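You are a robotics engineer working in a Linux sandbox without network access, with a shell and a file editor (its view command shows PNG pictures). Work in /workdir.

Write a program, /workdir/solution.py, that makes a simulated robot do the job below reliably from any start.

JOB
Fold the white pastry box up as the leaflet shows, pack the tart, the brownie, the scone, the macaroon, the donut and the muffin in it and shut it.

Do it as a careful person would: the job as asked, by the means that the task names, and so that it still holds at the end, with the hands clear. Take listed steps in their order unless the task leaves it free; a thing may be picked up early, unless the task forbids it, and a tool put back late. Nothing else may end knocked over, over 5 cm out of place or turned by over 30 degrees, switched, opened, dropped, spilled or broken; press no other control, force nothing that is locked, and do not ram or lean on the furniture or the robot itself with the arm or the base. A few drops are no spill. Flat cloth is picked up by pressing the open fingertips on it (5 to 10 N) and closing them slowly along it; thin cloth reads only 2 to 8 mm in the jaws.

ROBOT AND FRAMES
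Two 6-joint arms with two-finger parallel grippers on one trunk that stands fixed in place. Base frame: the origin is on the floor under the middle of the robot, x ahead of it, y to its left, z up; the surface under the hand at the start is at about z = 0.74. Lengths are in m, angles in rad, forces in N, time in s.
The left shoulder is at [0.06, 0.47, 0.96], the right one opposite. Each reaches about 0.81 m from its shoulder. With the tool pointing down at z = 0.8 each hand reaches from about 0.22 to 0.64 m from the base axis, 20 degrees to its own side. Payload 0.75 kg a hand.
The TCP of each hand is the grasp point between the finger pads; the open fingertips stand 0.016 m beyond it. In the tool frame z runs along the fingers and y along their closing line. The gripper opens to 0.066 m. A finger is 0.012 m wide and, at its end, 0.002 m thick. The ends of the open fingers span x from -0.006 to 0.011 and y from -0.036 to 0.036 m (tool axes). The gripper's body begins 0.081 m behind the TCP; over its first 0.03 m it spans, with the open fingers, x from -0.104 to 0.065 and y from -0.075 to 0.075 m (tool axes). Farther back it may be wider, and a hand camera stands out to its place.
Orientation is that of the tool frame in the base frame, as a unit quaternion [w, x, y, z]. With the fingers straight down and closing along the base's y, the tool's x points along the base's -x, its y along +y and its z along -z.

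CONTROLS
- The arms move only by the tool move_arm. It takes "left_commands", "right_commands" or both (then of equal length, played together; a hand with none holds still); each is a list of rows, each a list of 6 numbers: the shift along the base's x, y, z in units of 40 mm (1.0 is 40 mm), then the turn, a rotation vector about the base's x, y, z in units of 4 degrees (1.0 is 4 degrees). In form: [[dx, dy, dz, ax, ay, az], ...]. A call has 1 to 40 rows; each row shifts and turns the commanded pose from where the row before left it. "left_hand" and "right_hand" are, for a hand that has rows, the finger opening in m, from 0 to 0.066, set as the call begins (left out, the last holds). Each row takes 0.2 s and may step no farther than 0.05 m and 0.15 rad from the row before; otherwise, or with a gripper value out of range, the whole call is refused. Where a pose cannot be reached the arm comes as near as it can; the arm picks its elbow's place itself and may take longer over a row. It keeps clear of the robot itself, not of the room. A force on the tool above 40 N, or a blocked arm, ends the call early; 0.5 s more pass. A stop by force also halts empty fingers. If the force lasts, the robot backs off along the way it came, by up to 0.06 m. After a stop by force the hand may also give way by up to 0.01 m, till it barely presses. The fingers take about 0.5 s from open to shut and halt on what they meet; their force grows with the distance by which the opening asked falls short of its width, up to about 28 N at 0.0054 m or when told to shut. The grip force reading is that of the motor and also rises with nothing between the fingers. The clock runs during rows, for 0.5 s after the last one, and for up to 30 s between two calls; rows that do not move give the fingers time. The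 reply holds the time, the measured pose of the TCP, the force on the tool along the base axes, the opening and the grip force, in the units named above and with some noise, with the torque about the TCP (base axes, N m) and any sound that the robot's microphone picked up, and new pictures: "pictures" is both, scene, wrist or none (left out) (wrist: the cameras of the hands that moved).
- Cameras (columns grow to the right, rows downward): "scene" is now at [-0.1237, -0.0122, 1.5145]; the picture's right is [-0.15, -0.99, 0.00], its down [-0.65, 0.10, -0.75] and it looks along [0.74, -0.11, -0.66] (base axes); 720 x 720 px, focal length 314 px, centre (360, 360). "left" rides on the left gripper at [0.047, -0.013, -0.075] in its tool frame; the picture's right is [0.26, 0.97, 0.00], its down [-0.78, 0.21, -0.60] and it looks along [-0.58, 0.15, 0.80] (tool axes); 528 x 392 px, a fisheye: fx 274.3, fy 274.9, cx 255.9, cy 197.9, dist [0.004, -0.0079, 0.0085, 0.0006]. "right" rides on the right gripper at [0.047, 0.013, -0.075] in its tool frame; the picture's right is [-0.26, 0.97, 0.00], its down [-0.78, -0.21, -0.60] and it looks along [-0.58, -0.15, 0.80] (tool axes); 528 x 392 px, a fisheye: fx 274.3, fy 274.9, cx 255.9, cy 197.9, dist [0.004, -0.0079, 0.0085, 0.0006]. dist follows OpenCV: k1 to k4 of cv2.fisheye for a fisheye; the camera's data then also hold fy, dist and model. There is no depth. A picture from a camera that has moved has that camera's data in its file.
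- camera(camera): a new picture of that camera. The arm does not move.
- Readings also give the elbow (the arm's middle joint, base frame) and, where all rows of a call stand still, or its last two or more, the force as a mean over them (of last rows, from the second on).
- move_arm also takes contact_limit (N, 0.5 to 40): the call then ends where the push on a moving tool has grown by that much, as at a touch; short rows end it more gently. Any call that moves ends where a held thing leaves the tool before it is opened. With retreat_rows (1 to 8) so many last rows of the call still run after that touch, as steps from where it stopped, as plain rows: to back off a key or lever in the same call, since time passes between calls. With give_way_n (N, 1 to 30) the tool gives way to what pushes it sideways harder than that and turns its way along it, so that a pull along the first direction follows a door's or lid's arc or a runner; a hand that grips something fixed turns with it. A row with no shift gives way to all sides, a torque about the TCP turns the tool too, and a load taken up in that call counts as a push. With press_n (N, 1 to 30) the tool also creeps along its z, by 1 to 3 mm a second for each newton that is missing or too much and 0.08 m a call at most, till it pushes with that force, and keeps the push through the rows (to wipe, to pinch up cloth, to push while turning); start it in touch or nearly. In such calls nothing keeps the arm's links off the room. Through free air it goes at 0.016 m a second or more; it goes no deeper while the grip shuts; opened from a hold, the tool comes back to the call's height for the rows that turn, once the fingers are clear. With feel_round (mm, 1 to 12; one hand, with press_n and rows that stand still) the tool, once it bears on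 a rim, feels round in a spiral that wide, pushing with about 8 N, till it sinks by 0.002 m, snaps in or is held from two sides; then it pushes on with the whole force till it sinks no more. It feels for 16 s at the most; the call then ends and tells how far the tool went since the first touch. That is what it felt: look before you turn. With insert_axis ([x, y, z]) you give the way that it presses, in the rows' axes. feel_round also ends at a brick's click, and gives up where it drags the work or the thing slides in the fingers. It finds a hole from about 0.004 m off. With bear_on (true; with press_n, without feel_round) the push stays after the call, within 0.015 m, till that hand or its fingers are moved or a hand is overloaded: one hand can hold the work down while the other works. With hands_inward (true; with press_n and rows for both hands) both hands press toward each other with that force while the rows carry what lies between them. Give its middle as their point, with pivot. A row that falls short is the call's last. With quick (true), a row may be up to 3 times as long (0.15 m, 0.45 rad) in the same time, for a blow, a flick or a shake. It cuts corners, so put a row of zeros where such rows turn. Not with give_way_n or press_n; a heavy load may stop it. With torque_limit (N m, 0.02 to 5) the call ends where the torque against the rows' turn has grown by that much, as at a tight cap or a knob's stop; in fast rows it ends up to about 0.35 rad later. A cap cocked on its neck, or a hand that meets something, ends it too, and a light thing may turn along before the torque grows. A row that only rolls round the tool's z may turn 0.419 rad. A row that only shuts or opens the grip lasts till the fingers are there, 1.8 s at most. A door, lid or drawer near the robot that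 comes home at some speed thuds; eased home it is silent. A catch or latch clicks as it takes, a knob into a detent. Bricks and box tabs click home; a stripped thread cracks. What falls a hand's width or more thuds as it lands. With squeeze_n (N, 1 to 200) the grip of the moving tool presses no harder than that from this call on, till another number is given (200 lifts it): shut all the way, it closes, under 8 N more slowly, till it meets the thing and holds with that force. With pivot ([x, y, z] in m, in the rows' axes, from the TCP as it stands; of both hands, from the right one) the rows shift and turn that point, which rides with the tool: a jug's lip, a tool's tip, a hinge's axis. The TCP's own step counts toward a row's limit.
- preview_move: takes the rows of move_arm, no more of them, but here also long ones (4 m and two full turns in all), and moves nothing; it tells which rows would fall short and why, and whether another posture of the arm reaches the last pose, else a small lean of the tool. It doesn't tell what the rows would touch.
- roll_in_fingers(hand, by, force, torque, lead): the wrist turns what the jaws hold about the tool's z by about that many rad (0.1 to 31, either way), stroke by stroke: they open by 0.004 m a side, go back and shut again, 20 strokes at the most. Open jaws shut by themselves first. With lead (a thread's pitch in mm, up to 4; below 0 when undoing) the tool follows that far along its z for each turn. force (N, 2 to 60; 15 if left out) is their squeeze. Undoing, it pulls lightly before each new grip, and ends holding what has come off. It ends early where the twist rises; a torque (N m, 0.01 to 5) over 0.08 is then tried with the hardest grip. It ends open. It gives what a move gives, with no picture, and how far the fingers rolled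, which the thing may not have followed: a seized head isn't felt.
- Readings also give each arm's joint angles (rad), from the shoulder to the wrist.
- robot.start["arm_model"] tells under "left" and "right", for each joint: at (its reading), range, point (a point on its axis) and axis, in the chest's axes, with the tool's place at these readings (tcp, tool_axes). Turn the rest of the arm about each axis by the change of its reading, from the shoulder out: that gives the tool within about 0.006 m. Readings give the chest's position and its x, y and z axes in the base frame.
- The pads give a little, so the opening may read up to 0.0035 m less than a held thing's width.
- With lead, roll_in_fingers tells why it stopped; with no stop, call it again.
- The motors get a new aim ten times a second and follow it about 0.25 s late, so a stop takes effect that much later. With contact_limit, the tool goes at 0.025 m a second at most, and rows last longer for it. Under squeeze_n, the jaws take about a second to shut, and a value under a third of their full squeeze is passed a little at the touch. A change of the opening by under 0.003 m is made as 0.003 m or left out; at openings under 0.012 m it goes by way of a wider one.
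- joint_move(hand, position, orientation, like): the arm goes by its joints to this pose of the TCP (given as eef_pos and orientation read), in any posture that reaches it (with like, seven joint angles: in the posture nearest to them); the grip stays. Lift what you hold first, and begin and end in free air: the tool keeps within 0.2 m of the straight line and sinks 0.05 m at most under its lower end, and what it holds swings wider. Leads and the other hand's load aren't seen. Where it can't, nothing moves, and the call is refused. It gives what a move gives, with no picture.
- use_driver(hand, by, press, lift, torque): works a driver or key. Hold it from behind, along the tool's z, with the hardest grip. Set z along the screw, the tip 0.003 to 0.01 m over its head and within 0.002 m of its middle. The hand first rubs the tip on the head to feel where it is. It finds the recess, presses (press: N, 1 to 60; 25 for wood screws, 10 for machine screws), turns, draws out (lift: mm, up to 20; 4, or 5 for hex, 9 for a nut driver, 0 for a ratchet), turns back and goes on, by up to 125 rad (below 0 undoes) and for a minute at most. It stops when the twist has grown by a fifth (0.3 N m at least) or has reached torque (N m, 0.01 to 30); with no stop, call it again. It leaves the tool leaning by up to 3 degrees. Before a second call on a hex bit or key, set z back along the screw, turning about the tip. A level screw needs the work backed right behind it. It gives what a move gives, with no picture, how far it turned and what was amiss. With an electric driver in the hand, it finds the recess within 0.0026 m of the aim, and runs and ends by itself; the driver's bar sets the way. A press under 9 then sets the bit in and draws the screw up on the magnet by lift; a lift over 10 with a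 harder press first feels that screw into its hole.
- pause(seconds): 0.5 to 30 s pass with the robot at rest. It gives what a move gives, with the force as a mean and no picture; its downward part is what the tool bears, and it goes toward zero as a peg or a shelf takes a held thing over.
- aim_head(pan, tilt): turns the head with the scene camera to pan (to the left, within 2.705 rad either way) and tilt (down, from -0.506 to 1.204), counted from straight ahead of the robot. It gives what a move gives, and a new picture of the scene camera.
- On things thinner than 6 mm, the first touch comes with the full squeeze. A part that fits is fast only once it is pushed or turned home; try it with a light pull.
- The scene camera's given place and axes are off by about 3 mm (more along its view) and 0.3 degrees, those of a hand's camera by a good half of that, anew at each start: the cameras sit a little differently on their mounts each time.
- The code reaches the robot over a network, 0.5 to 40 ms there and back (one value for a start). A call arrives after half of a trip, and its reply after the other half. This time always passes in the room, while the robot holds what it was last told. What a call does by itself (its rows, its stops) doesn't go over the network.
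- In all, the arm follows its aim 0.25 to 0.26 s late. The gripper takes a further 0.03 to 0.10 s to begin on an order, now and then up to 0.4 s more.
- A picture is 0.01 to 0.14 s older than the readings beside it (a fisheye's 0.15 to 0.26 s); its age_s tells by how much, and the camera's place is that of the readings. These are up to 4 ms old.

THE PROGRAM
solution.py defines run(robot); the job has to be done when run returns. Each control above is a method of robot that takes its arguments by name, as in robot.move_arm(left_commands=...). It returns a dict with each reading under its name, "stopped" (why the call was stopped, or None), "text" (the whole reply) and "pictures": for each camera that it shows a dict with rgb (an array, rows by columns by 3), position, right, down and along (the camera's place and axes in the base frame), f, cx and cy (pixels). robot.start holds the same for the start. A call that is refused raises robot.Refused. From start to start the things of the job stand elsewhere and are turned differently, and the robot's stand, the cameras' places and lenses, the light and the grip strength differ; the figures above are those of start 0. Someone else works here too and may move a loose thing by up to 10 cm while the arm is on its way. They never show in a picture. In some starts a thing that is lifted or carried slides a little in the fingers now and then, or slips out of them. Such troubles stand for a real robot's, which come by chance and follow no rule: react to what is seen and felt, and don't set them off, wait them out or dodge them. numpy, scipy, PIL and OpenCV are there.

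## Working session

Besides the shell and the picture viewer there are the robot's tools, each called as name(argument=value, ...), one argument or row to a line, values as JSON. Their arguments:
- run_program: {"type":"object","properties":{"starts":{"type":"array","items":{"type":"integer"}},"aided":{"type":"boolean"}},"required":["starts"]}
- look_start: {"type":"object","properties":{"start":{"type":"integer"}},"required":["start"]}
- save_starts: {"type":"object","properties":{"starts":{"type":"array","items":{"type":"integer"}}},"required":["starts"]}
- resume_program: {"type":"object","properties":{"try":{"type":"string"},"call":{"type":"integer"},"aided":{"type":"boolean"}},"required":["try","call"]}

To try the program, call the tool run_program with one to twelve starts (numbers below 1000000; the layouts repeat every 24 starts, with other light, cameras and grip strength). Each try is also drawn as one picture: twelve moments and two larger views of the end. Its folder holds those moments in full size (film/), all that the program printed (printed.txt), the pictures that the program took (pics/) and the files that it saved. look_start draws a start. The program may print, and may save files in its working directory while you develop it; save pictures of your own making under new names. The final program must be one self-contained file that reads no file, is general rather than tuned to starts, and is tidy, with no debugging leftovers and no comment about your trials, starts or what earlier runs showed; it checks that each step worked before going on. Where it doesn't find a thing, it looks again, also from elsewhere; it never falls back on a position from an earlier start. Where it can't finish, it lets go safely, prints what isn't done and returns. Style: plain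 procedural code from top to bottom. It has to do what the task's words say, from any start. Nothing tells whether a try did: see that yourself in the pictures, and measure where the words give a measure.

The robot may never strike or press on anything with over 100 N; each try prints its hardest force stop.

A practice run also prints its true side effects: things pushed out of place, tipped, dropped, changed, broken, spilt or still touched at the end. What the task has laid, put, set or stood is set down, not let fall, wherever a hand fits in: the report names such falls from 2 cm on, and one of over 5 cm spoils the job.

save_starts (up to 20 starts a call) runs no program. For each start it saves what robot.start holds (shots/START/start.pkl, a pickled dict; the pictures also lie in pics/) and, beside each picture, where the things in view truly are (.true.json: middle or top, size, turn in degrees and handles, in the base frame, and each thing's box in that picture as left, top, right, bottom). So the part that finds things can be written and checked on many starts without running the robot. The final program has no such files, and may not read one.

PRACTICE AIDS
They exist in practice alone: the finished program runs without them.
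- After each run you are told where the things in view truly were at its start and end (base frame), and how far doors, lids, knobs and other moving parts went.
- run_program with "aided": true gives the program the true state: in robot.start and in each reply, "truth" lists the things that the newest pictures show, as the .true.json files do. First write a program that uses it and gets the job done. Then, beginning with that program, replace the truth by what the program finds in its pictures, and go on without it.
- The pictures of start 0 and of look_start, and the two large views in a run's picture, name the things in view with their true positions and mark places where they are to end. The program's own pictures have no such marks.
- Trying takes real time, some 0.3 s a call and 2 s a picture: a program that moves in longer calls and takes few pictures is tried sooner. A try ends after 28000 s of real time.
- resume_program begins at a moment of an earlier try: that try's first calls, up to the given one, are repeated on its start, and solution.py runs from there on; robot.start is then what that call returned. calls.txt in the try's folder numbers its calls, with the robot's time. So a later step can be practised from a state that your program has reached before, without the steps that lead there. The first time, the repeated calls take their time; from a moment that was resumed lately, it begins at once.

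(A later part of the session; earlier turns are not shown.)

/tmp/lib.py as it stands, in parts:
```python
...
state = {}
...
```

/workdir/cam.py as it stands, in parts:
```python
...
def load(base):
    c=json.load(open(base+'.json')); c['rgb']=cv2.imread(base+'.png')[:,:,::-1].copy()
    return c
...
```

run_program(
  starts=[0,2,7,14,16,17,20,23],
  aided=true,
)

```text
start 0: the program ran to its end; ended at 58 s after 25 calls; force stops 0; side effects: none; picture: runs/075_start0/film.png
truly, at the start (base frame, m): white pastry box middle [0.47, 0.203, 0.741], turned 12.0 degrees; tart middle [0.448, -0.345, 0.751], turned -91.0 degrees; white pastry box inside top [0.47, 0.204, 0.742], turned 12.0 degrees; brownie middle [0.33, -0.317, 0.751], turned 6.0 degrees; scone middle [0.37, -0.136, 0.753], turned -136.0 degrees; macaroon middle [0.571, -0.08, 0.754], turned 81.0 degrees; donut middle [0.511, -0.225, 0.75], turned -161.0 degrees; muffin middle [0.486, -0.082, 0.755], turned -104.0 degrees; white pastry box left front ear middle [0.374, 0.048, 0.741], turned to -0.0 degrees (shut 90.0, open 0.0); white pastry box left side middle [0.346, 0.176, 0.741], turned to 0.0 degrees (shut 90.0, open 0.0); white pastry box front wall middle [0.498, 0.076, 0.741], turned to -0.0 degrees (shut 90.0, open 0.0); white pastry box wall top middle [0.504, 0.048, 0.741], turned to -0.0 degrees (shut 90.0, open 0.0); white pastry box inner wall middle [0.51, 0.021, 0.741], turned to -0.0 degrees (shut 90.0, open 0.0); white pastry box left back ear middle [0.318, 0.303, 0.741], turned to 0.0 degrees (shut 90.0, open 0.0)
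truly, at the end (base frame, m): white pastry box middle [0.47, 0.203, 0.741], turned 12.0 degrees; tart middle [0.448, -0.345, 0.751], turned -91.0 degrees; white pastry box inside top [0.47, 0.204, 0.742], turned 12.0 degrees; brownie middle [0.33, -0.317, 0.751], turned 6.0 degrees; scone middle [0.37, -0.136, 0.753], turned -136.0 degrees; macaroon middle [0.571, -0.08, 0.754], turned 81.0 degrees; donut middle [0.511, -0.225, 0.75], turned -161.0 degrees; muffin middle [0.486, -0.082, 0.755], turned -104.0 degrees; white pastry box inner wall middle [0.51, 0.021, 0.741], turned to -0.0 degrees (shut 90.0, open 0.0); white pastry box wall top middle [0.504, 0.048, 0.741], turned to -0.0 degrees (shut 90.0, open 0.0); white pastry box front wall middle [0.498, 0.076, 0.741], turned to -0.0 degrees (shut 90.0, open 0.0); white pastry box left front ear middle [0.374, 0.048, 0.741], turned to -0.0 degrees (shut 90.0, open 0.0); white pastry box right front ear middle [0.622, 0.102, 0.741], turned to -0.0 degrees (shut 90.0, open 0.0); white pastry box left lid wing middle [0.298, 0.434, 0.741], turned to 0.0 degrees (shut 90.0, open 0.0); white pastry box left side middle [0.346, 0.176, 0.741], turned to 0.0 degrees (shut 90.0, open 0.0); white pastry box left back ear middle [0.318, 0.303, 0.741], turned to 0.0 degrees (shut 90.0, open 0.0)
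truly, parts that move: white pastry box left front ear turns from 90 (shut) to 0 (open) degrees: -0 at the start, -0 to -0 on the way, -0 at the end; white pastry box left side turns from 90 (shut) to 0 (open) degrees: 0 at the start, 0 to 0 on the way, 0 at the end; white pastry box front wall turns from 90 (shut) to 0 (open) degrees: -0 at the start, -0 to -0 on the way, -0 at the end; white pastry box wall top turns from 90 (shut) to 0 (open) degrees: -0 at the start, -0 to -0 on the way, -0 at the end; white pastry box inner wall turns from 90 (shut) to 0 (open) degrees: -0 at the start, -0 to -0 on the way, -0 at the end; white pastry box left back ear turns from 90 (shut) to 0 (open) degrees: 0 at the start, 0 to 0 on the way, 0 at the end; white pastry box left lid wing turns from 90 (shut) to 0 (open) degrees: 0 at the start, 0 to 0 on the way, 0 at the end; white pastry box lid turns from 90 (shut) to 0 (open) degrees: 0 at the start, 0 to 0 on the way, 0 at the end

start 2: the program ran to its end; ended at 54 s after 23 calls; force stops 0; side effects: none; picture: runs/075_start2/film.png
truly, at the start (base frame, m): white pastry box middle [0.336, 0.24, 0.741], turned 37.0 degrees; tart middle [0.441, -0.132, 0.751], turned -94.0 degrees; white pastry box inside top [0.335, 0.241, 0.742], turned 37.0 degrees; brownie middle [0.544, -0.086, 0.751], turned -77.0 degrees; scone middle [0.387, -0.049, 0.753], turned 138.0 degrees; macaroon middle [0.527, -0.202, 0.754], turned 169.0 degrees; donut middle [0.477, 0.006, 0.75], turned 126.0 degrees; muffin middle [0.611, 0.139, 0.755], turned -132.0 degrees; white pastry box front wall middle [0.415, 0.136, 0.741], turned to -0.0 degrees (shut 90.0, open 0.0); white pastry box wall top middle [0.433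, 0.113, 0.741], turned to -0.0 degrees (shut 90.0, open 0.0); white pastry box inner wall middle [0.45, 0.091, 0.741], turned to -0.0 degrees (shut 90.0, open 0.0); white pastry box left front ear middle [0.315, 0.058, 0.741], turned to -0.0 degrees (shut 90.0, open 0.0); white pastry box left side middle [0.235, 0.163, 0.741], turned to 0.0 degrees (shut 90.0, open 0.0); white pastry box right front ear middle [0.517, 0.212, 0.741], turned to -0.0 degrees (shut 90.0, open 0.0); white pastry box right side middle [0.437, 0.317, 0.741], turned to 0.0 degrees (shut 90.0, open 0.0); white pastry box back wall middle [0.257, 0.344, 0.741], turned to -0.0 degrees (shut 90.0, open 0.0)
truly, at the end (base frame, m): white pastry box middle [0.336, 0.24, 0.741], turned 37.0 degrees; tart middle [0.441, -0.132, 0.751], turned -94.0 degrees; white pastry box inside top [0.335, 0.241, 0.742], turned 37.0 degrees; brownie middle [0.544, -0.086, 0.751], turned -77.0 degrees; scone middle [0.387, -0.049, 0.753], turned 138.0 degrees; macaroon middle [0.527, -0.202, 0.754], turned 169.0 degrees; donut middle [0.477, 0.006, 0.75], turned 126.0 degrees; muffin middle [0.611, 0.139, 0.755], turned -132.0 degrees; white pastry box inner wall middle [0.45, 0.091, 0.741], turned to -0.0 degrees (shut 90.0, open 0.0); white pastry box wall top middle [0.433, 0.113, 0.741], turned to -0.0 degrees (shut 90.0, open 0.0); white pastry box front wall middle [0.415, 0.136, 0.741], turned to -0.0 degrees (shut 90.0, open 0.0); white pastry box left front ear middle [0.315, 0.058, 0.741], turned to -0.0 degrees (shut 90.0, open 0.0); white pastry box right front ear middle [0.517, 0.212, 0.741], turned to -0.0 degrees (shut 90.0, open 0.0); white pastry box left side middle [0.235, 0.163, 0.741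], turned to 0.0 degrees (shut 90.0, open 0.0); white pastry box right lid wing middle [0.272, 0.52, 0.741], turned to 0.0 degrees (shut 90.0, open 0.0); white pastry box back wall middle [0.257, 0.344, 0.741], turned to -0.0 degrees (shut 90.0, open 0.0)
truly, parts that move: white pastry box front wall turns from 90 (shut) to 0 (open) degrees: -0 at the start, -0 to -0 on the way, -0 at the end; white pastry box wall top turns from 90 (shut) to 0 (open) degrees: -0 at the start, -0 to -0 on the way, -0 at the end; white pastry box inner wall turns from 90 (shut) to 0 (open) degrees: -0 at the start, -0 to -0 on the way, -0 at the end; white pastry box left front ear turns from 90 (shut) to 0 (open) degrees: -0 at the start, -0 to -0 on the way, -0 at the end; white pastry box left side turns from 90 (shut) to 0 (open) degrees: 0 at the start, 0 to 0 on the way, 0 at the end; white pastry box right front ear turns from 90 (shut) to 0 (open) degrees: -0 at the start, -0 to -0 on the way, -0 at the end; white pastry box right side turns from 90 (shut) to 0 (open) degrees: 0 at the start, 0 to 0 on the way, 0 at the end; white pastry box back wall turns from 90 (shut) to 0 (open) degrees: -0 at the start, -0 to -0 on the way, -0 at the end

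start 7: the program ran to its end; ended at 61 s after 25 calls; force stops 0; side effects: none; picture: runs/075_start7/film.png
truly, at the start (base frame, m): white pastry box middle [0.426, 0.095, 0.741], turned -5.0 degrees; tart middle [0.454, -0.398, 0.751], turned -61.0 degrees; white pastry box inside top [0.426, 0.097, 0.742], turned -5.0 degrees; brownie middle [0.325, -0.221, 0.751], turned 100.0 degrees; scone middle [0.457, -0.19, 0.753], turned -80.0 degrees; macaroon middle [0.295, -0.107, 0.755], turned -159.0 degrees; donut middle [0.595, -0.226, 0.75], turned 79.0 degrees; muffin middle [0.516, -0.289, 0.755], turned -63.0 degrees; white pastry box left side middle [0.3, 0.107, 0.741], turned to 0.0 degrees (shut 90.0, open 0.0); white pastry box left front ear middle [0.288, -0.024, 0.741], turned to 0.0 degrees (shut 90.0, open 0.0); white pastry box front wall middle [0.415, -0.035, 0.741], turned to -0.0 degrees (shut 90.0, open 0.0); white pastry box wall top middle [0.412, -0.063, 0.741], turned to -0.0 degrees (shut 90.0, open 0.0); white pastry box inner wall middle [0.409, -0.091, 0.741], turned to -0.0 degrees (shut 90.0, open 0.0); white pastry box left back ear middle [0.312, 0.236, 0.741], turned to 0.0 degrees (shut 90.0, open 0.0); white pastry box back wall middle [0.438, 0.226, 0.741], turned to -0.0 degrees (shut 90.0, open 0.0); white pastry box right side middle [0.553, 0.084, 0.741], turned to -0.0 degrees (shut 90.0, open 0.0)
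truly, at the end (base frame, m): white pastry box middle [0.426, 0.095, 0.741], turned -5.0 degrees; tart middle [0.454, -0.398, 0.751], turned -61.0 degrees; white pastry box inside top [0.426, 0.097, 0.742], turned -5.0 degrees; brownie middle [0.325, -0.221, 0.751], turned 100.0 degrees; scone middle [0.457, -0.19, 0.753], turned -80.0 degrees; macaroon middle [0.295, -0.107, 0.755], turned -159.0 degrees; donut middle [0.595, -0.226, 0.75], turned 79.0 degrees; muffin middle [0.516, -0.289, 0.755], turned -63.0 degrees; white pastry box inner wall middle [0.409, -0.091, 0.741], turned to -0.0 degrees (shut 90.0, open 0.0); white pastry box right front ear middle [0.541, -0.047, 0.741], turned to -0.0 degrees (shut 90.0, open 0.0); white pastry box wall top middle [0.412, -0.063, 0.741], turned to -0.0 degrees (shut 90.0, open 0.0); white pastry box front wall middle [0.415, -0.035, 0.741], turned to -0.0 degrees (shut 90.0, open 0.0); white pastry box left lid wing middle [0.332, 0.367, 0.741], turned to 0.0 degrees (shut 90.0, open 0.0); white pastry box lid flap middle [0.461, 0.475, 0.741], turned to 0.0 degrees (shut 90.0, open 0.0); white pastry box lid middle [0.449, 0.352, 0.741], turned to 0.0 degrees (shut 90.0, open 0.0); white pastry box left back ear middle [0.312, 0.236, 0.741], turned to 0.0 degrees (shut 90.0, open 0.0)
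truly, parts that move: white pastry box left side turns from 90 (shut) to 0 (open) degrees: 0 at the start, 0 to 0 on the way, 0 at the end; white pastry box left front ear turns from 90 (shut) to 0 (open) degrees: 0 at the start, 0 to 0 on the way, 0 at the end; white pastry box front wall turns from 90 (shut) to 0 (open) degrees: -0 at the start, -0 to -0 on the way, -0 at the end; white pastry box wall top turns from 90 (shut) to 0 (open) degrees: -0 at the start, -0 to -0 on the way, -0 at the end; white pastry box inner wall turns from 90 (shut) to 0 (open) degrees: -0 at the start, -0 to -0 on the way, -0 at the end; white pastry box left back ear turns from 90 (shut) to 0 (open) degrees: 0 at the start, 0 to 0 on the way, 0 at the end; white pastry box back wall turns from 90 (shut) to 0 (open) degrees: -0 at the start, -0 to -0 on the way, -0 at the end; white pastry box right side turns from 90 (shut) to 0 (open) degrees: -0 at the start, -0 to -0 on the way, -0 at the end

start 14: the program ran to its end; ended at 54 s after 23 calls; force stops 0; side effects: none; picture: runs/075_start14/film.png
truly, at the start (base frame, m): white pastry box middle [0.391, 0.209, 0.741], turned 13.0 degrees; tart middle [0.326, -0.099, 0.751], turned -112.0 degrees; white pastry box inside top [0.391, 0.21, 0.742], turned 13.0 degrees; brownie middle [0.357, -0.256, 0.751], turned -177.0 degrees; scone middle [0.413, -0.18, 0.753], turned -18.0 degrees; macaroon middle [0.241, -0.154, 0.754], turned 62.0 degrees; donut middle [0.552, -0.085, 0.75], turned -39.0 degrees; muffin middle [0.487, -0.334, 0.755], turned -99.0 degrees; white pastry box front wall middle [0.421, 0.081, 0.741], turned to -0.0 degrees (shut 90.0, open 0.0); white pastry box wall top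 middle [0.428, 0.054, 0.741], turned to -0.0 degrees (shut 90.0, open 0.0); white pastry box inner wall middle [0.434, 0.027, 0.741], turned to -0.0 degrees (shut 90.0, open 0.0); white pastry box left side middle [0.268, 0.179, 0.741], turned to 0.0 degrees (shut 90.0, open 0.0); white pastry box left front ear middle [0.298, 0.051, 0.741], turned to -0.0 degrees (shut 90.0, open 0.0); white pastry box right side middle [0.515, 0.238, 0.741], turned to 0.0 degrees (shut 90.0, open 0.0); white pastry box right front ear middle [0.545, 0.11, 0.741], turned to -0.0 degrees (shut 90.0, open 0.0); white pastry box back wall middle [0.361, 0.336, 0.741], turned to -0.0 degrees (shut 90.0, open 0.0)
truly, at the end (base frame, m): white pastry box middle [0.391, 0.209, 0.741], turned 13.0 degrees; tart middle [0.326, -0.099, 0.751], turned -112.0 degrees; white pastry box inside top [0.391, 0.21, 0.742], turned 13.0 degrees; brownie middle [0.357, -0.256, 0.751], turned -177.0 degrees; scone middle [0.413, -0.18, 0.753], turned -18.0 degrees; macaroon middle [0.241, -0.154, 0.754], turned 62.0 degrees; donut middle [0.552, -0.085, 0.75], turned -39.0 degrees; muffin middle [0.487, -0.334, 0.755], turned -99.0 degrees; white pastry box left lid wing middle [0.216, 0.436, 0.741], turned to 0.0 degrees (shut 90.0, open 0.0); white pastry box lid middle [0.332, 0.459, 0.741], turned to 0.0 degrees (shut 90.0, open 0.0); white pastry box left back ear middle [0.238, 0.306, 0.741], turned to 0.0 degrees (shut 90.0, open 0.0); white pastry box back wall middle [0.361, 0.336, 0.741], turned to -0.0 degrees (shut 90.0, open 0.0); white pastry box lid flap middle [0.304, 0.579, 0.741], turned to 0.0 degrees (shut 90.0, open 0.0); white pastry box right lid wing middle [0.446, 0.491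, 0.741], turned to 0.0 degrees (shut 90.0, open 0.0); white pastry box right back ear middle [0.485, 0.364, 0.741], turned to 0.0 degrees (shut 90.0, open 0.0); white pastry box inner wall middle [0.434, 0.027, 0.741], turned to -0.0 degrees (shut 90.0, open 0.0)
truly, parts that move: white pastry box front wall turns from 90 (shut) to 0 (open) degrees: -0 at the start, -0 to -0 on the way, -0 at the end; white pastry box wall top turns from 90 (shut) to 0 (open) degrees: -0 at the start, -0 to -0 on the way, -0 at the end; white pastry box inner wall turns from 90 (shut) to 0 (open) degrees: -0 at the start, -0 to -0 on the way, -0 at the end; white pastry box left side turns from 90 (shut) to 0 (open) degrees: 0 at the start, 0 to 0 on the way, 0 at the end; white pastry box left front ear turns from 90 (shut) to 0 (open) degrees: -0 at the start, -0 to -0 on the way, -0 at the end; white pastry box right side turns from 90 (shut) to 0 (open) degrees: 0 at the start, 0 to 0 on the way, 0 at the end; white pastry box right front ear turns from 90 (shut) to 0 (open) degrees: -0 at the start, -0 to -0 on the way, -0 at the end; white pastry box back wall turns from 90 (shut) to 0 (open) degrees: -0 at the start, -0 to -0 on the way, -0 at the end

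start 16: the program ran to its end; ended at 60 s after 25 calls; force stops 0; side effects: none; picture: runs/075_start16/film.png
truly, at the start (base frame, m): white pastry box middle [0.429, 0.152, 0.741], turned -30.0 degrees; tart middle [0.343, -0.139, 0.751], turned -52.0 degrees; white pastry box inside top [0.429, 0.153, 0.742], turned -30.0 degrees; brownie middle [0.416, -0.041, 0.753], turned -40.0 degrees; scone middle [0.603, -0.246, 0.753], turned -92.0 degrees; macaroon middle [0.383, -0.274, 0.754], turned 81.0 degrees; donut middle [0.525, -0.055, 0.75], turned -163.0 degrees; muffin middle [0.513, -0.145, 0.755], turned 41.0 degrees; white pastry box front wall middle [0.364, 0.039, 0.741], turned to -0.0 degrees (shut 90.0, open 0.0); white pastry box wall top middle [0.35, 0.014, 0.741], turned to 0.0 degrees (shut 90.0, open 0.0); white pastry box inner wall middle [0.336, -0.01, 0.741], turned to 0.0 degrees (shut 90.0, open 0.0); white pastry box left front ear middle [0.253, 0.101, 0.741], turned to -0.0 degrees (shut 90.0, open 0.0); white pastry box right front ear middle [0.473, -0.025, 0.741], turned to -0.0 degrees (shut 90.0, open 0.0); white pastry box left side middle [0.319, 0.215, 0.741], turned to -0.0 degrees (shut 90.0, open 0.0); white pastry box right side middle [0.539, 0.089, 0.741], turned to 0.0 degrees (shut 90.0, open 0.0); white pastry box back wall middle [0.494, 0.265, 0.741], turned to -0.0 degrees (shut 90.0, open 0.0)
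truly, at the end (base frame, m): white pastry box middle [0.429, 0.152, 0.741], turned -30.0 degrees; tart middle [0.343, -0.139, 0.751], turned -52.0 degrees; white pastry box inside top [0.429, 0.153, 0.742], turned -30.0 degrees; brownie middle [0.416, -0.041, 0.753], turned -40.0 degrees; scone middle [0.603, -0.246, 0.753], turned -92.0 degrees; macaroon middle [0.383, -0.274, 0.754], turned 81.0 degrees; donut middle [0.525, -0.055, 0.75], turned -163.0 degrees; muffin middle [0.513, -0.145, 0.755], turned 41.0 degrees; white pastry box right front ear middle [0.473, -0.025, 0.741], turned to -0.0 degrees (shut 90.0, open 0.0); white pastry box inner wall middle [0.336, -0.01, 0.741], turned to 0.0 degrees (shut 90.0, open 0.0); white pastry box wall top middle [0.35, 0.014, 0.741], turned to 0.0 degrees (shut 90.0, open 0.0); white pastry box front wall middle [0.364, 0.039, 0.741], turned to -0.0 degrees (shut 90.0, open 0.0); white pastry box right side middle [0.539, 0.089, 0.741], turned to 0.0 degrees (shut 90.0, open 0.0); white pastry box left back ear middle [0.384, 0.328, 0.741], turned to 0.0 degrees (shut 90.0, open 0.0); white pastry box left lid wing middle [0.456, 0.438, 0.741], turned to 0.0 degrees (shut 90.0, open 0.0); leaflet middle [0.75, 0.11, 0.873], turned -103.0 degrees
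truly, parts that move: white pastry box front wall turns from 90 (shut) to 0 (open) degrees: -0 at the start, -0 to -0 on the way, -0 at the end; white pastry box wall top turns from 90 (shut) to 0 (open) degrees: 0 at the start, 0 to 0 on the way, 0 at the end; white pastry box inner wall turns from 90 (shut) to 0 (open) degrees: 0 at the start, 0 to 0 on the way, 0 at the end; white pastry box left front ear turns from 90 (shut) to 0 (open) degrees: -0 at the start, -0 to -0 on the way, -0 at the end; white pastry box right front ear turns from 90 (shut) to 0 (open) degrees: -0 at the start, -0 to -0 on the way, -0 at the end; white pastry box left side turns from 90 (shut) to 0 (open) degrees: -0 at the start, -0 to -0 on the way, -0 at the end; white pastry box right side turns from 90 (shut) to 0 (open) degrees: 0 at the start, 0 to 0 on the way, 0 at the end; white pastry box back wall turns from 90 (shut) to 0 (open) degrees: -0 at the start, -0 to -0 on the way, -0 at the end

start 17: the program ran to its end; ended at 58 s after 25 calls; force stops 0; side effects: none; picture: runs/075_start17/film.png
truly, at the start (base frame, m): white pastry box middle [0.455, 0.141, 0.741], turned -6.0 degrees; tart middle [0.391, -0.256, 0.751], turned -3.0 degrees; white pastry box inside top [0.455, 0.142, 0.742], turned -6.0 degrees; brownie middle [0.478, -0.201, 0.751], turned -30.0 degrees; scone middle [0.339, -0.128, 0.753], turned -109.0 degrees; macaroon middle [0.626, -0.21, 0.754], turned 151.0 degrees; donut middle [0.517, -0.118, 0.75], turned 28.0 degrees; muffin middle [0.422, -0.117, 0.755], turned 146.0 degrees; white pastry box left side middle [0.328, 0.154, 0.741], turned to 0.0 degrees (shut 90.0, open 0.0); white pastry box left front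 ear middle [0.316, 0.023, 0.741], turned to -0.0 degrees (shut 90.0, open 0.0); white pastry box front wall middle [0.442, 0.011, 0.741], turned to -0.0 degrees (shut 90.0, open 0.0); white pastry box wall top middle [0.439, -0.017, 0.741], turned to -0.0 degrees (shut 90.0, open 0.0); white pastry box inner wall middle [0.436, -0.045, 0.741], turned to -0.0 degrees (shut 90.0, open 0.0); white pastry box left back ear middle [0.342, 0.283, 0.741], turned to 0.0 degrees (shut 90.0, open 0.0); white pastry box back wall middle [0.468, 0.271, 0.741], turned to -0.0 degrees (shut 90.0, open 0.0); white pastry box right front ear middle [0.568, -0.002, 0.741], turned to -0.0 degrees (shut 90.0, open 0.0)
truly, at the end (base frame, m): white pastry box middle [0.455, 0.141, 0.741], turned -6.0 degrees; tart middle [0.391, -0.256, 0.751], turned -3.0 degrees; white pastry box inside top [0.455, 0.142, 0.742], turned -6.0 degrees; brownie middle [0.478, -0.201, 0.751], turned -30.0 degrees; scone middle [0.339, -0.128, 0.753], turned -109.0 degrees; donut middle [0.517, -0.118, 0.75], turned 28.0 degrees; muffin middle [0.422, -0.117, 0.755], turned 146.0 degrees; white pastry box inner wall middle [0.436, -0.045, 0.741], turned to -0.0 degrees (shut 90.0, open 0.0); white pastry box wall top middle [0.439, -0.017, 0.741], turned to -0.0 degrees (shut 90.0, open 0.0); white pastry box front wall middle [0.442, 0.011, 0.741], turned to -0.0 degrees (shut 90.0, open 0.0); white pastry box left front ear middle [0.316, 0.023, 0.741], turned to -0.0 degrees (shut 90.0, open 0.0); white pastry box right front ear middle [0.568, -0.002, 0.741], turned to -0.0 degrees (shut 90.0, open 0.0); white pastry box left side middle [0.328, 0.154, 0.741], turned to 0.0 degrees (shut 90.0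, open 0.0); white pastry box left lid wing middle [0.363, 0.413, 0.741], turned to 0.0 degrees (shut 90.0, open 0.0); white pastry box right side middle [0.581, 0.128, 0.741], turned to 0.0 degrees (shut 90.0, open 0.0); white pastry box left back ear middle [0.342, 0.283, 0.741], turned to 0.0 degrees (shut 90.0, open 0.0)
truly, parts that move: white pastry box left side turns from 90 (shut) to 0 (open) degrees: 0 at the start, 0 to 0 on the way, 0 at the end; white pastry box left front ear turns from 90 (shut) to 0 (open) degrees: -0 at the start, -0 to -0 on the way, -0 at the end; white pastry box front wall turns from 90 (shut) to 0 (open) degrees: -0 at the start, -0 to -0 on the way, -0 at the end; white pastry box wall top turns from 90 (shut) to 0 (open) degrees: -0 at the start, -0 to -0 on the way, -0 at the end; white pastry box inner wall turns from 90 (shut) to 0 (open) degrees: -0 at the start, -0 to -0 on the way, -0 at the end; white pastry box left back ear turns from 90 (shut) to 0 (open) degrees: 0 at the start, 0 to 0 on the way, 0 at the end; white pastry box back wall turns from 90 (shut) to 0 (open) degrees: -0 at the start, -0 to -0 on the way, -0 at the end; white pastry box right front ear turns from 90 (shut) to 0 (open) degrees: -0 at the start, -0 to -0 on the way, -0 at the end

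start 20: the program ran to its end; ended at 59 s after 25 calls; force stops 0; side effects: none; picture: runs/075_start20/film.png
truly, at the start (base frame, m): white pastry box middle [0.451, 0.16, 0.741], turned -18.0 degrees; tart middle [0.514, -0.302, 0.751], turned 35.0 degrees; white pastry box inside top [0.452, 0.161, 0.742], turned -18.0 degrees; brownie middle [0.345, -0.276, 0.751], turned -19.0 degrees; scone middle [0.316, -0.12, 0.753], turned 161.0 degrees; macaroon middle [0.317, -0.37, 0.754], turned -50.0 degrees; donut middle [0.469, -0.112, 0.75], turned 103.0 degrees; muffin middle [0.55, -0.178, 0.755], turned 90.0 degrees; white pastry box left front ear middle [0.291, 0.073, 0.741], turned to -0.0 degrees (shut 90.0, open 0.0); white pastry box front wall middle [0.412, 0.035, 0.741], turned to -0.0 degrees (shut 90.0, open 0.0); white pastry box wall top middle [0.403, 0.008, 0.741], turned to -0.0 degrees (shut 90.0, open 0.0); white pastry box left side middle [0.33, 0.198, 0.741], turned to 0.0 degrees (shut 90.0, open 0.0); white pastry box inner wall middle [0.395, -0.019, 0.741], turned to -0.0 degrees (shut 90.0, open 0.0); white pastry box right front ear middle [0.532, -0.004, 0.741], turned to -0.0 degrees (shut 90.0, open 0.0); white pastry box right side middle [0.572, 0.121, 0.741], turned to 0.0 degrees (shut 90.0, open 0.0); white pastry box left back ear middle [0.37, 0.322, 0.741], turned to 0.0 degrees (shut 90.0, open 0.0)
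truly, at the end (base frame, m): white pastry box middle [0.451, 0.16, 0.741], turned -18.0 degrees; tart middle [0.514, -0.302, 0.751], turned 35.0 degrees; white pastry box inside top [0.452, 0.161, 0.742], turned -18.0 degrees; brownie middle [0.345, -0.276, 0.751], turned -19.0 degrees; scone middle [0.316, -0.12, 0.753], turned 161.0 degrees; macaroon middle [0.317, -0.37, 0.754], turned -50.0 degrees; donut middle [0.469, -0.112, 0.75], turned 103.0 degrees; muffin middle [0.55, -0.178, 0.755], turned 90.0 degrees; white pastry box right front ear middle [0.532, -0.004, 0.741], turned to -0.0 degrees (shut 90.0, open 0.0); white pastry box inner wall middle [0.395, -0.019, 0.741], turned to -0.0 degrees (shut 90.0, open 0.0); white pastry box wall top middle [0.403, 0.008, 0.741], turned to -0.0 degrees (shut 90.0, open 0.0); white pastry box front wall middle [0.412, 0.035, 0.741], turned to -0.0 degrees (shut 90.0, open 0.0); white pastry box right side middle [0.572, 0.121, 0.741], turned to 0.0 degrees (shut 90.0, open 0.0); white pastry box left lid wing middle [0.417, 0.445, 0.741], turned to 0.0 degrees (shut 90.0, open 0.0); white pastry box left back ear middle [0.37, 0.322, 0.741], turned to 0.0 degrees (shut 90.0, open 0.0); white pastry box left front ear middle [0.291, 0.073, 0.741], turned to -0.0 degrees (shut 90.0, open 0.0)
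truly, parts that move: white pastry box left front ear turns from 90 (shut) to 0 (open) degrees: -0 at the start, -0 to -0 on the way, -0 at the end; white pastry box front wall turns from 90 (shut) to 0 (open) degrees: -0 at the start, -0 to -0 on the way, -0 at the end; white pastry box wall top turns from 90 (shut) to 0 (open) degrees: -0 at the start, -0 to -0 on the way, -0 at the end; white pastry box left side turns from 90 (shut) to 0 (open) degrees: 0 at the start, 0 to 0 on the way, 0 at the end; white pastry box inner wall turns from 90 (shut) to 0 (open) degrees: -0 at the start, -0 to -0 on the way, -0 at the end; white pastry box right front ear turns from 90 (shut) to 0 (open) degrees: -0 at the start, -0 to -0 on the way, -0 at the end; white pastry box right side turns from 90 (shut) to 0 (open) degrees: 0 at the start, 0 to 0 on the way, 0 at the end; white pastry box left back ear turns from 90 (shut) to 0 (open) degrees: 0 at the start, 0 to 0 on the way, 0 at the end

start 23: the program ran to its end; ended at 52 s after 21 calls; force stops 0; side effects: none; picture: runs/075_start23/film.png
truly, at the start (base frame, m): white pastry box middle [0.297, 0.2, 0.741], turned 73.0 degrees; tart middle [0.651, -0.207, 0.751], turned 154.0 degrees; white pastry box inside top [0.296, 0.201, 0.742], turned 73.0 degrees; brownie middle [0.547, -0.079, 0.751], turned 153.0 degrees; scone middle [0.601, 0.059, 0.753], turned 48.0 degrees; macaroon middle [0.468, -0.039, 0.754], turned 149.0 degrees; donut middle [0.679, 0.144, 0.75], turned 94.0 degrees; muffin middle [0.517, 0.035, 0.755], turned 171.0 degrees; white pastry box front wall middle [0.423, 0.163, 0.741], turned to -0.0 degrees (shut 90.0, open 0.0); white pastry box right front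 ear middle [0.46, 0.285, 0.741], turned to -0.0 degrees (shut 90.0, open 0.0); white pastry box wall top middle [0.45, 0.155, 0.741], turned to -0.0 degrees (shut 90.0, open 0.0); white pastry box right side middle [0.334, 0.322, 0.741], turned to 0.0 degrees (shut 90.0, open 0.0); white pastry box inner wall middle [0.477, 0.147, 0.741], turned to -0.0 degrees (shut 90.0, open 0.0); leaflet middle [0.498, 0.472, 0.873], turned -54.0 degrees; white pastry box left front ear middle [0.387, 0.042, 0.741], turned to -0.0 degrees (shut 90.0, open 0.0); white pastry box left side middle [0.261, 0.079, 0.741], turned to 0.0 degrees (shut 90.0, open 0.0)
truly, at the end (base frame, m): white pastry box middle [0.297, 0.2, 0.741], turned 73.0 degrees; tart middle [0.651, -0.207, 0.751], turned 154.0 degrees; white pastry box inside top [0.296, 0.201, 0.742], turned 73.0 degrees; brownie middle [0.547, -0.079, 0.751], turned 153.0 degrees; scone middle [0.601, 0.059, 0.753], turned 48.0 degrees; macaroon middle [0.468, -0.039, 0.754], turned 149.0 degrees; donut middle [0.679, 0.144, 0.75], turned 94.0 degrees; muffin middle [0.517, 0.035, 0.755], turned 171.0 degrees; white pastry box left front ear middle [0.387, 0.042, 0.741], turned to -0.0 degrees (shut 90.0, open 0.0); white pastry box inner wall middle [0.477, 0.147, 0.741], turned to -0.0 degrees (shut 90.0, open 0.0); white pastry box wall top middle [0.45, 0.155, 0.741], turned to -0.0 degrees (shut 90.0, open 0.0); white pastry box front wall middle [0.423, 0.163, 0.741], turned to -0.0 degrees (shut 90.0, open 0.0); white pastry box left side middle [0.261, 0.079, 0.741], turned to 0.0 degrees (shut 90.0, open 0.0); white pastry box right front ear middle [0.46, 0.285, 0.741], turned to -0.0 degrees (shut 90.0, open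 0.0); white pastry box right back ear middle [0.209, 0.359, 0.741], turned to 0.0 degrees (shut 90.0, open 0.0); leaflet middle [0.498, 0.472, 0.873], turned -54.0 degrees
truly, parts that move: white pastry box front wall turns from 90 (shut) to 0 (open) degrees: -0 at the start, -0 to -0 on the way, -0 at the end; white pastry box right front ear turns from 90 (shut) to 0 (open) degrees: -0 at the start, -0 to -0 on the way, -0 at the end; white pastry box wall top turns from 90 (shut) to 0 (open) degrees: -0 at the start, -0 to -0 on the way, -0 at the end; white pastry box right side turns from 90 (shut) to 0 (open) degrees: 0 at the start, 0 to 0 on the way, 0 at the end; white pastry box inner wall turns from 90 (shut) to 0 (open) degrees: -0 at the start, -0 to -0 on the way, -0 at the end; white pastry box left front ear turns from 90 (shut) to 0 (open) degrees: -0 at the start, -0 to -0 on the way, -0 at the end; white pastry box left side turns from 90 (shut) to 0 (open) degrees: 0 at the start, 0 to 0 on the way, 0 at the end; white pastry box right back ear turns from 90 (shut) to 0 (open) degrees: 0 at the start, 0 to 0 on the way, 0 at the end
```

```bash
cd /workdir; for s in 2 14 23; do grep -v '^ *$' runs/075_start$s/printed.txt | tr '\n' ';' | cut -c1-700; echo; done
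cat > ld.py <<'E'
import pickle,numpy as np,cv2,json,sys,glob
for f in sorted(glob.glob('/workdir/dev/p[0-9]_*.py')): exec(open(f).read())
np.set_printoptions(linewidth=200, precision=1, suppress=True)
def log(run):
    L,m=pickle.load(open(f'/workdir/runs/{run}/log.pkl','rb'))[:2]; state['mount']=m; return L
def sheet(ims,cols,name='m'):
    ims=[np.clip(i,0,255).astype(np.uint8) for i in ims]; ims=[np.dstack([i]*3) if i.ndim==2 else i for i in ims]
    ims+= [np.zeros_like(ims[0])]*(-len(ims)%cols)
    cv2.imwrite(f'/workdir/pics/{name}.png',np.vstack([np.hstack(ims[i:i+cols]) for i in range(0,len(ims),cols)])[...,::-1])
E
python - <<'E'
exec(open('/workdir/ld.py').read())
ims=[]
for s in (2,14,17,23):
    L=log(f'075_start{s}')
    ims+=[l[2]['pictures']['scene']['rgb'][220:] for l in L if l[1]=='survey']
sheet(ims,2)
E
```

```text
(np.int64(337), np.float64(0.9010695187165776));[-6.8 -3.   4. ];left (1, 0) 0.00 234 0.89;left (1, 0) 0.00 149 0.90;left (1, 0) 0.00 231 0.91;left (1, 0) 0.55 231 0.85;right (1, 10) 0.00 258 0.67;right (1, 0) 0.00 197 0.82;right (1, 10) 0.28 225 0.54;tart (0,) 0.01;brownie (25,) 0.20;scone (5,) 0.07;macaroon (10,) 0.00;donut (25,) 0.41;muffin (35,) 2.53;

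(np.int64(501), np.float64(0.9842829076620825));[-3.9 -1.9  1.9];left (1, 0) 0.00 321 0.94;left (1, 0) 0.00 153 0.91;left (1, 0) 0.00 235 0.86;left (1, 0) 0.00 318 0.96;right (1, 0) 0.28 299 0.83;right (1, 0) 0.00 242 0.72;right (1, 0) 0.32 324 0.71;tart (0,) 0.00;brownie (0,) 0.00;scone (0,) 0.00;macaroon (0,) 1.10;donut (25,) 0.30;muffin (0,) 0.00;

(np.int64(225), np.float64(0.974025974025974));[-2.   1.1  9.1];left (1, 0) 0.00 210 0.91;left (1, 0) 0.00 144 0.80;left (1, 0) 0.00 156 0.84;left (1, 0) 0.33 106 0.86;right (1, 10) 0.00 199 0.60;right (1, 0) 0.00 175 0.81;right (1, 10) 0.52 210 0.61;tart (30,) 0.36;brownie (25,) 0.29;scone (50,) 2.09;macaroon (20,) 0.12;donut (50,) 2.73;muffin (35,) 0.63;
```

View /workdir/pics/m.png

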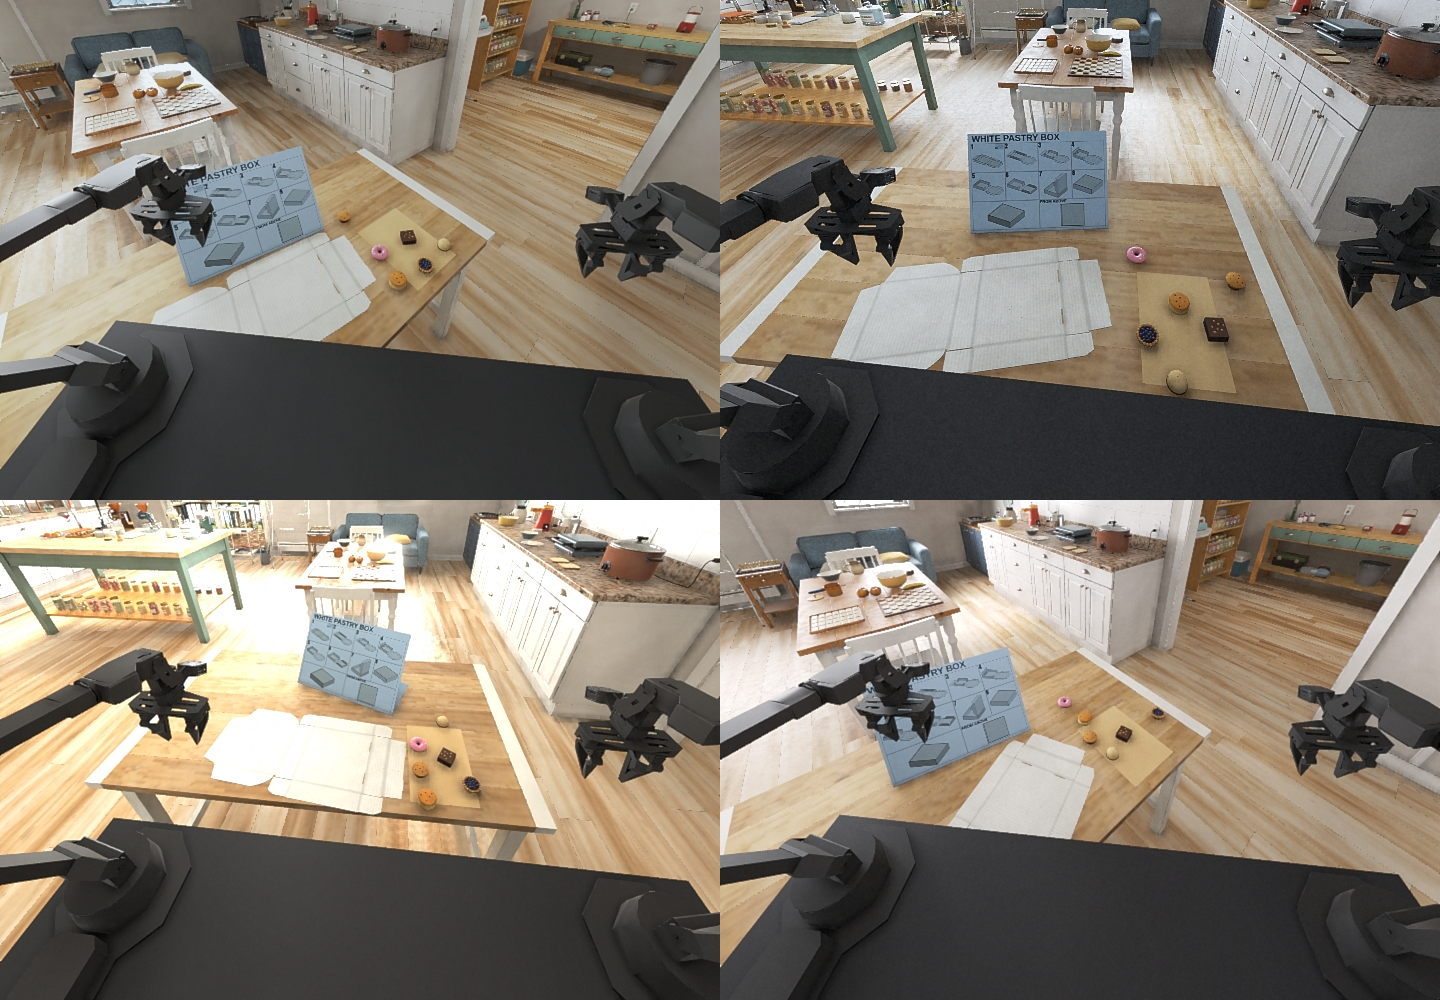

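```bash
cd /workdir && python - <<'E'
exec(open('/workdir/ld.py').read())
ims=[]
for s in (0,2,7,16,17,20):
    L=log(f'075_start{s}')
    a=[l[2]['pictures']['scene']['rgb'] for l in L if l[1].startswith('survey')]
    for n in ('tart','brownie','scone','macaroon','donut','muffin'):
        x=[l[2]['pictures']['right']['rgb'][140:392,160:420] for l in L if l[1]==n+' 0.05']
        ims.append(x[0] if x else np.zeros((252,260,3)))
sheet([cv2.resize(i.astype(np.uint8),None,fx=0.8,fy=0.8,interpolation=cv2.INTER_AREA) for i in ims],6)
E
```

```text
(no output)
```

View /workdir/pics/m.png

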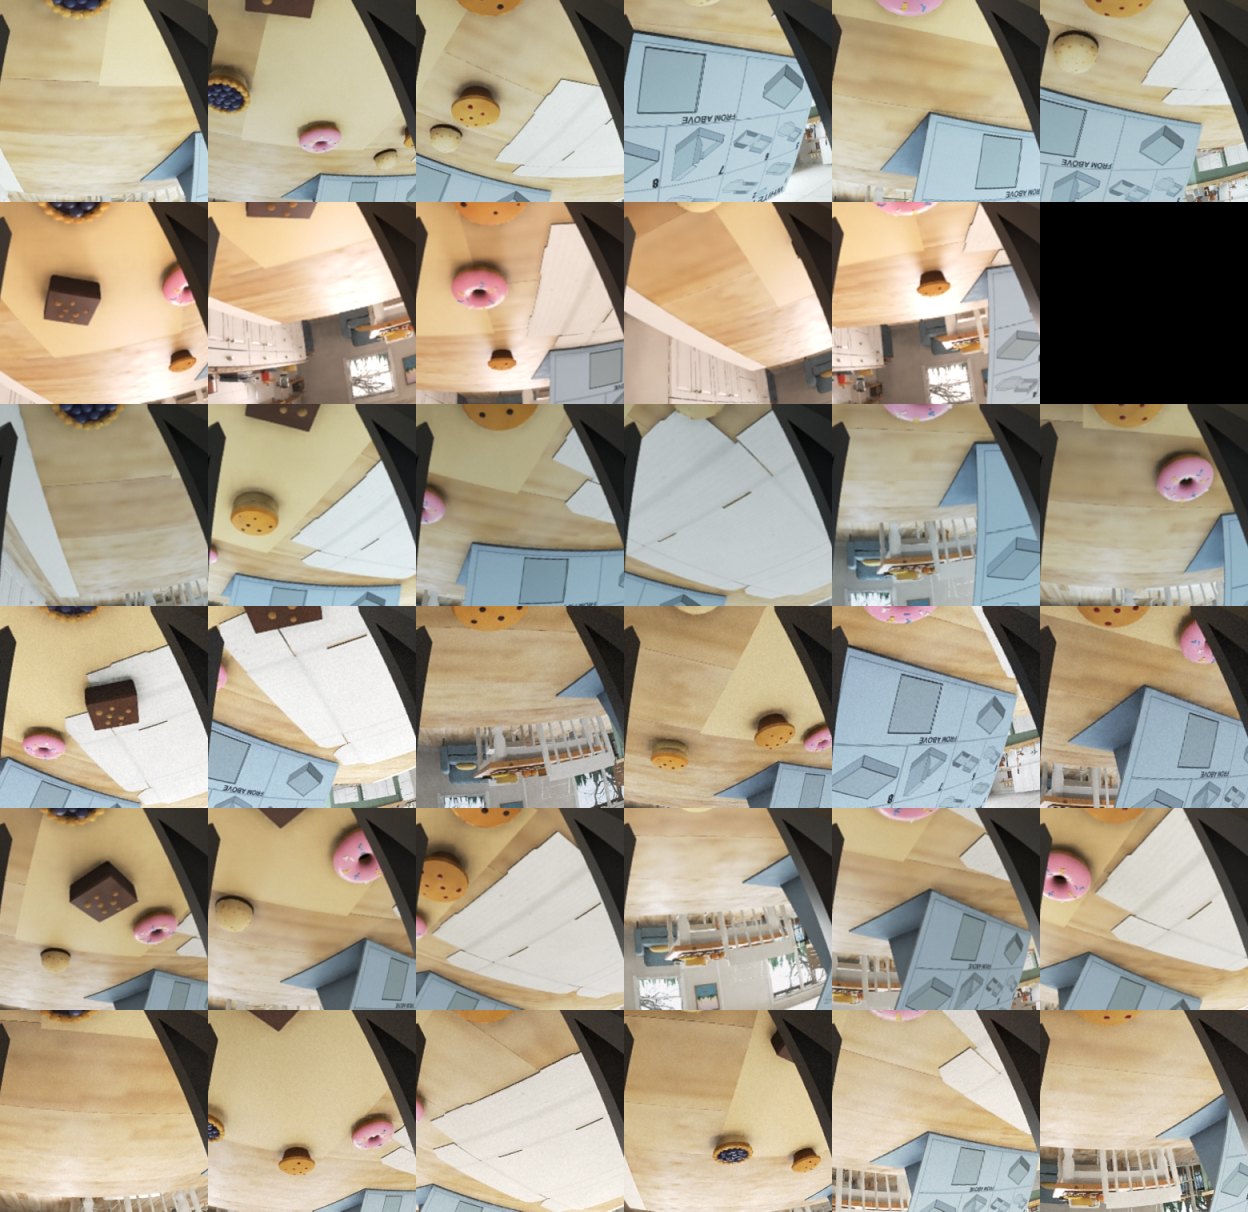

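```bash
cd /workdir && python - <<'E'
exec(open('/workdir/ld.py').read())
ims=[]
for s in (0,2,7,16,17,20):
    L=log(f'075_start{s}')
    for n in ('tart','brownie','scone','macaroon','donut','muffin'):
        x=[l[2]['pictures']['right']['rgb'][0:190,170:360] for l in L if l[1]==n+' 0.05']
        ims.append(x[0] if x else np.zeros((190,190,3)))
sheet([cv2.resize(i.astype(np.uint8),None,fx=0.85,fy=0.85,interpolation=cv2.INTER_AREA) for i in ims],6)
E
```

```text
(no output)
```

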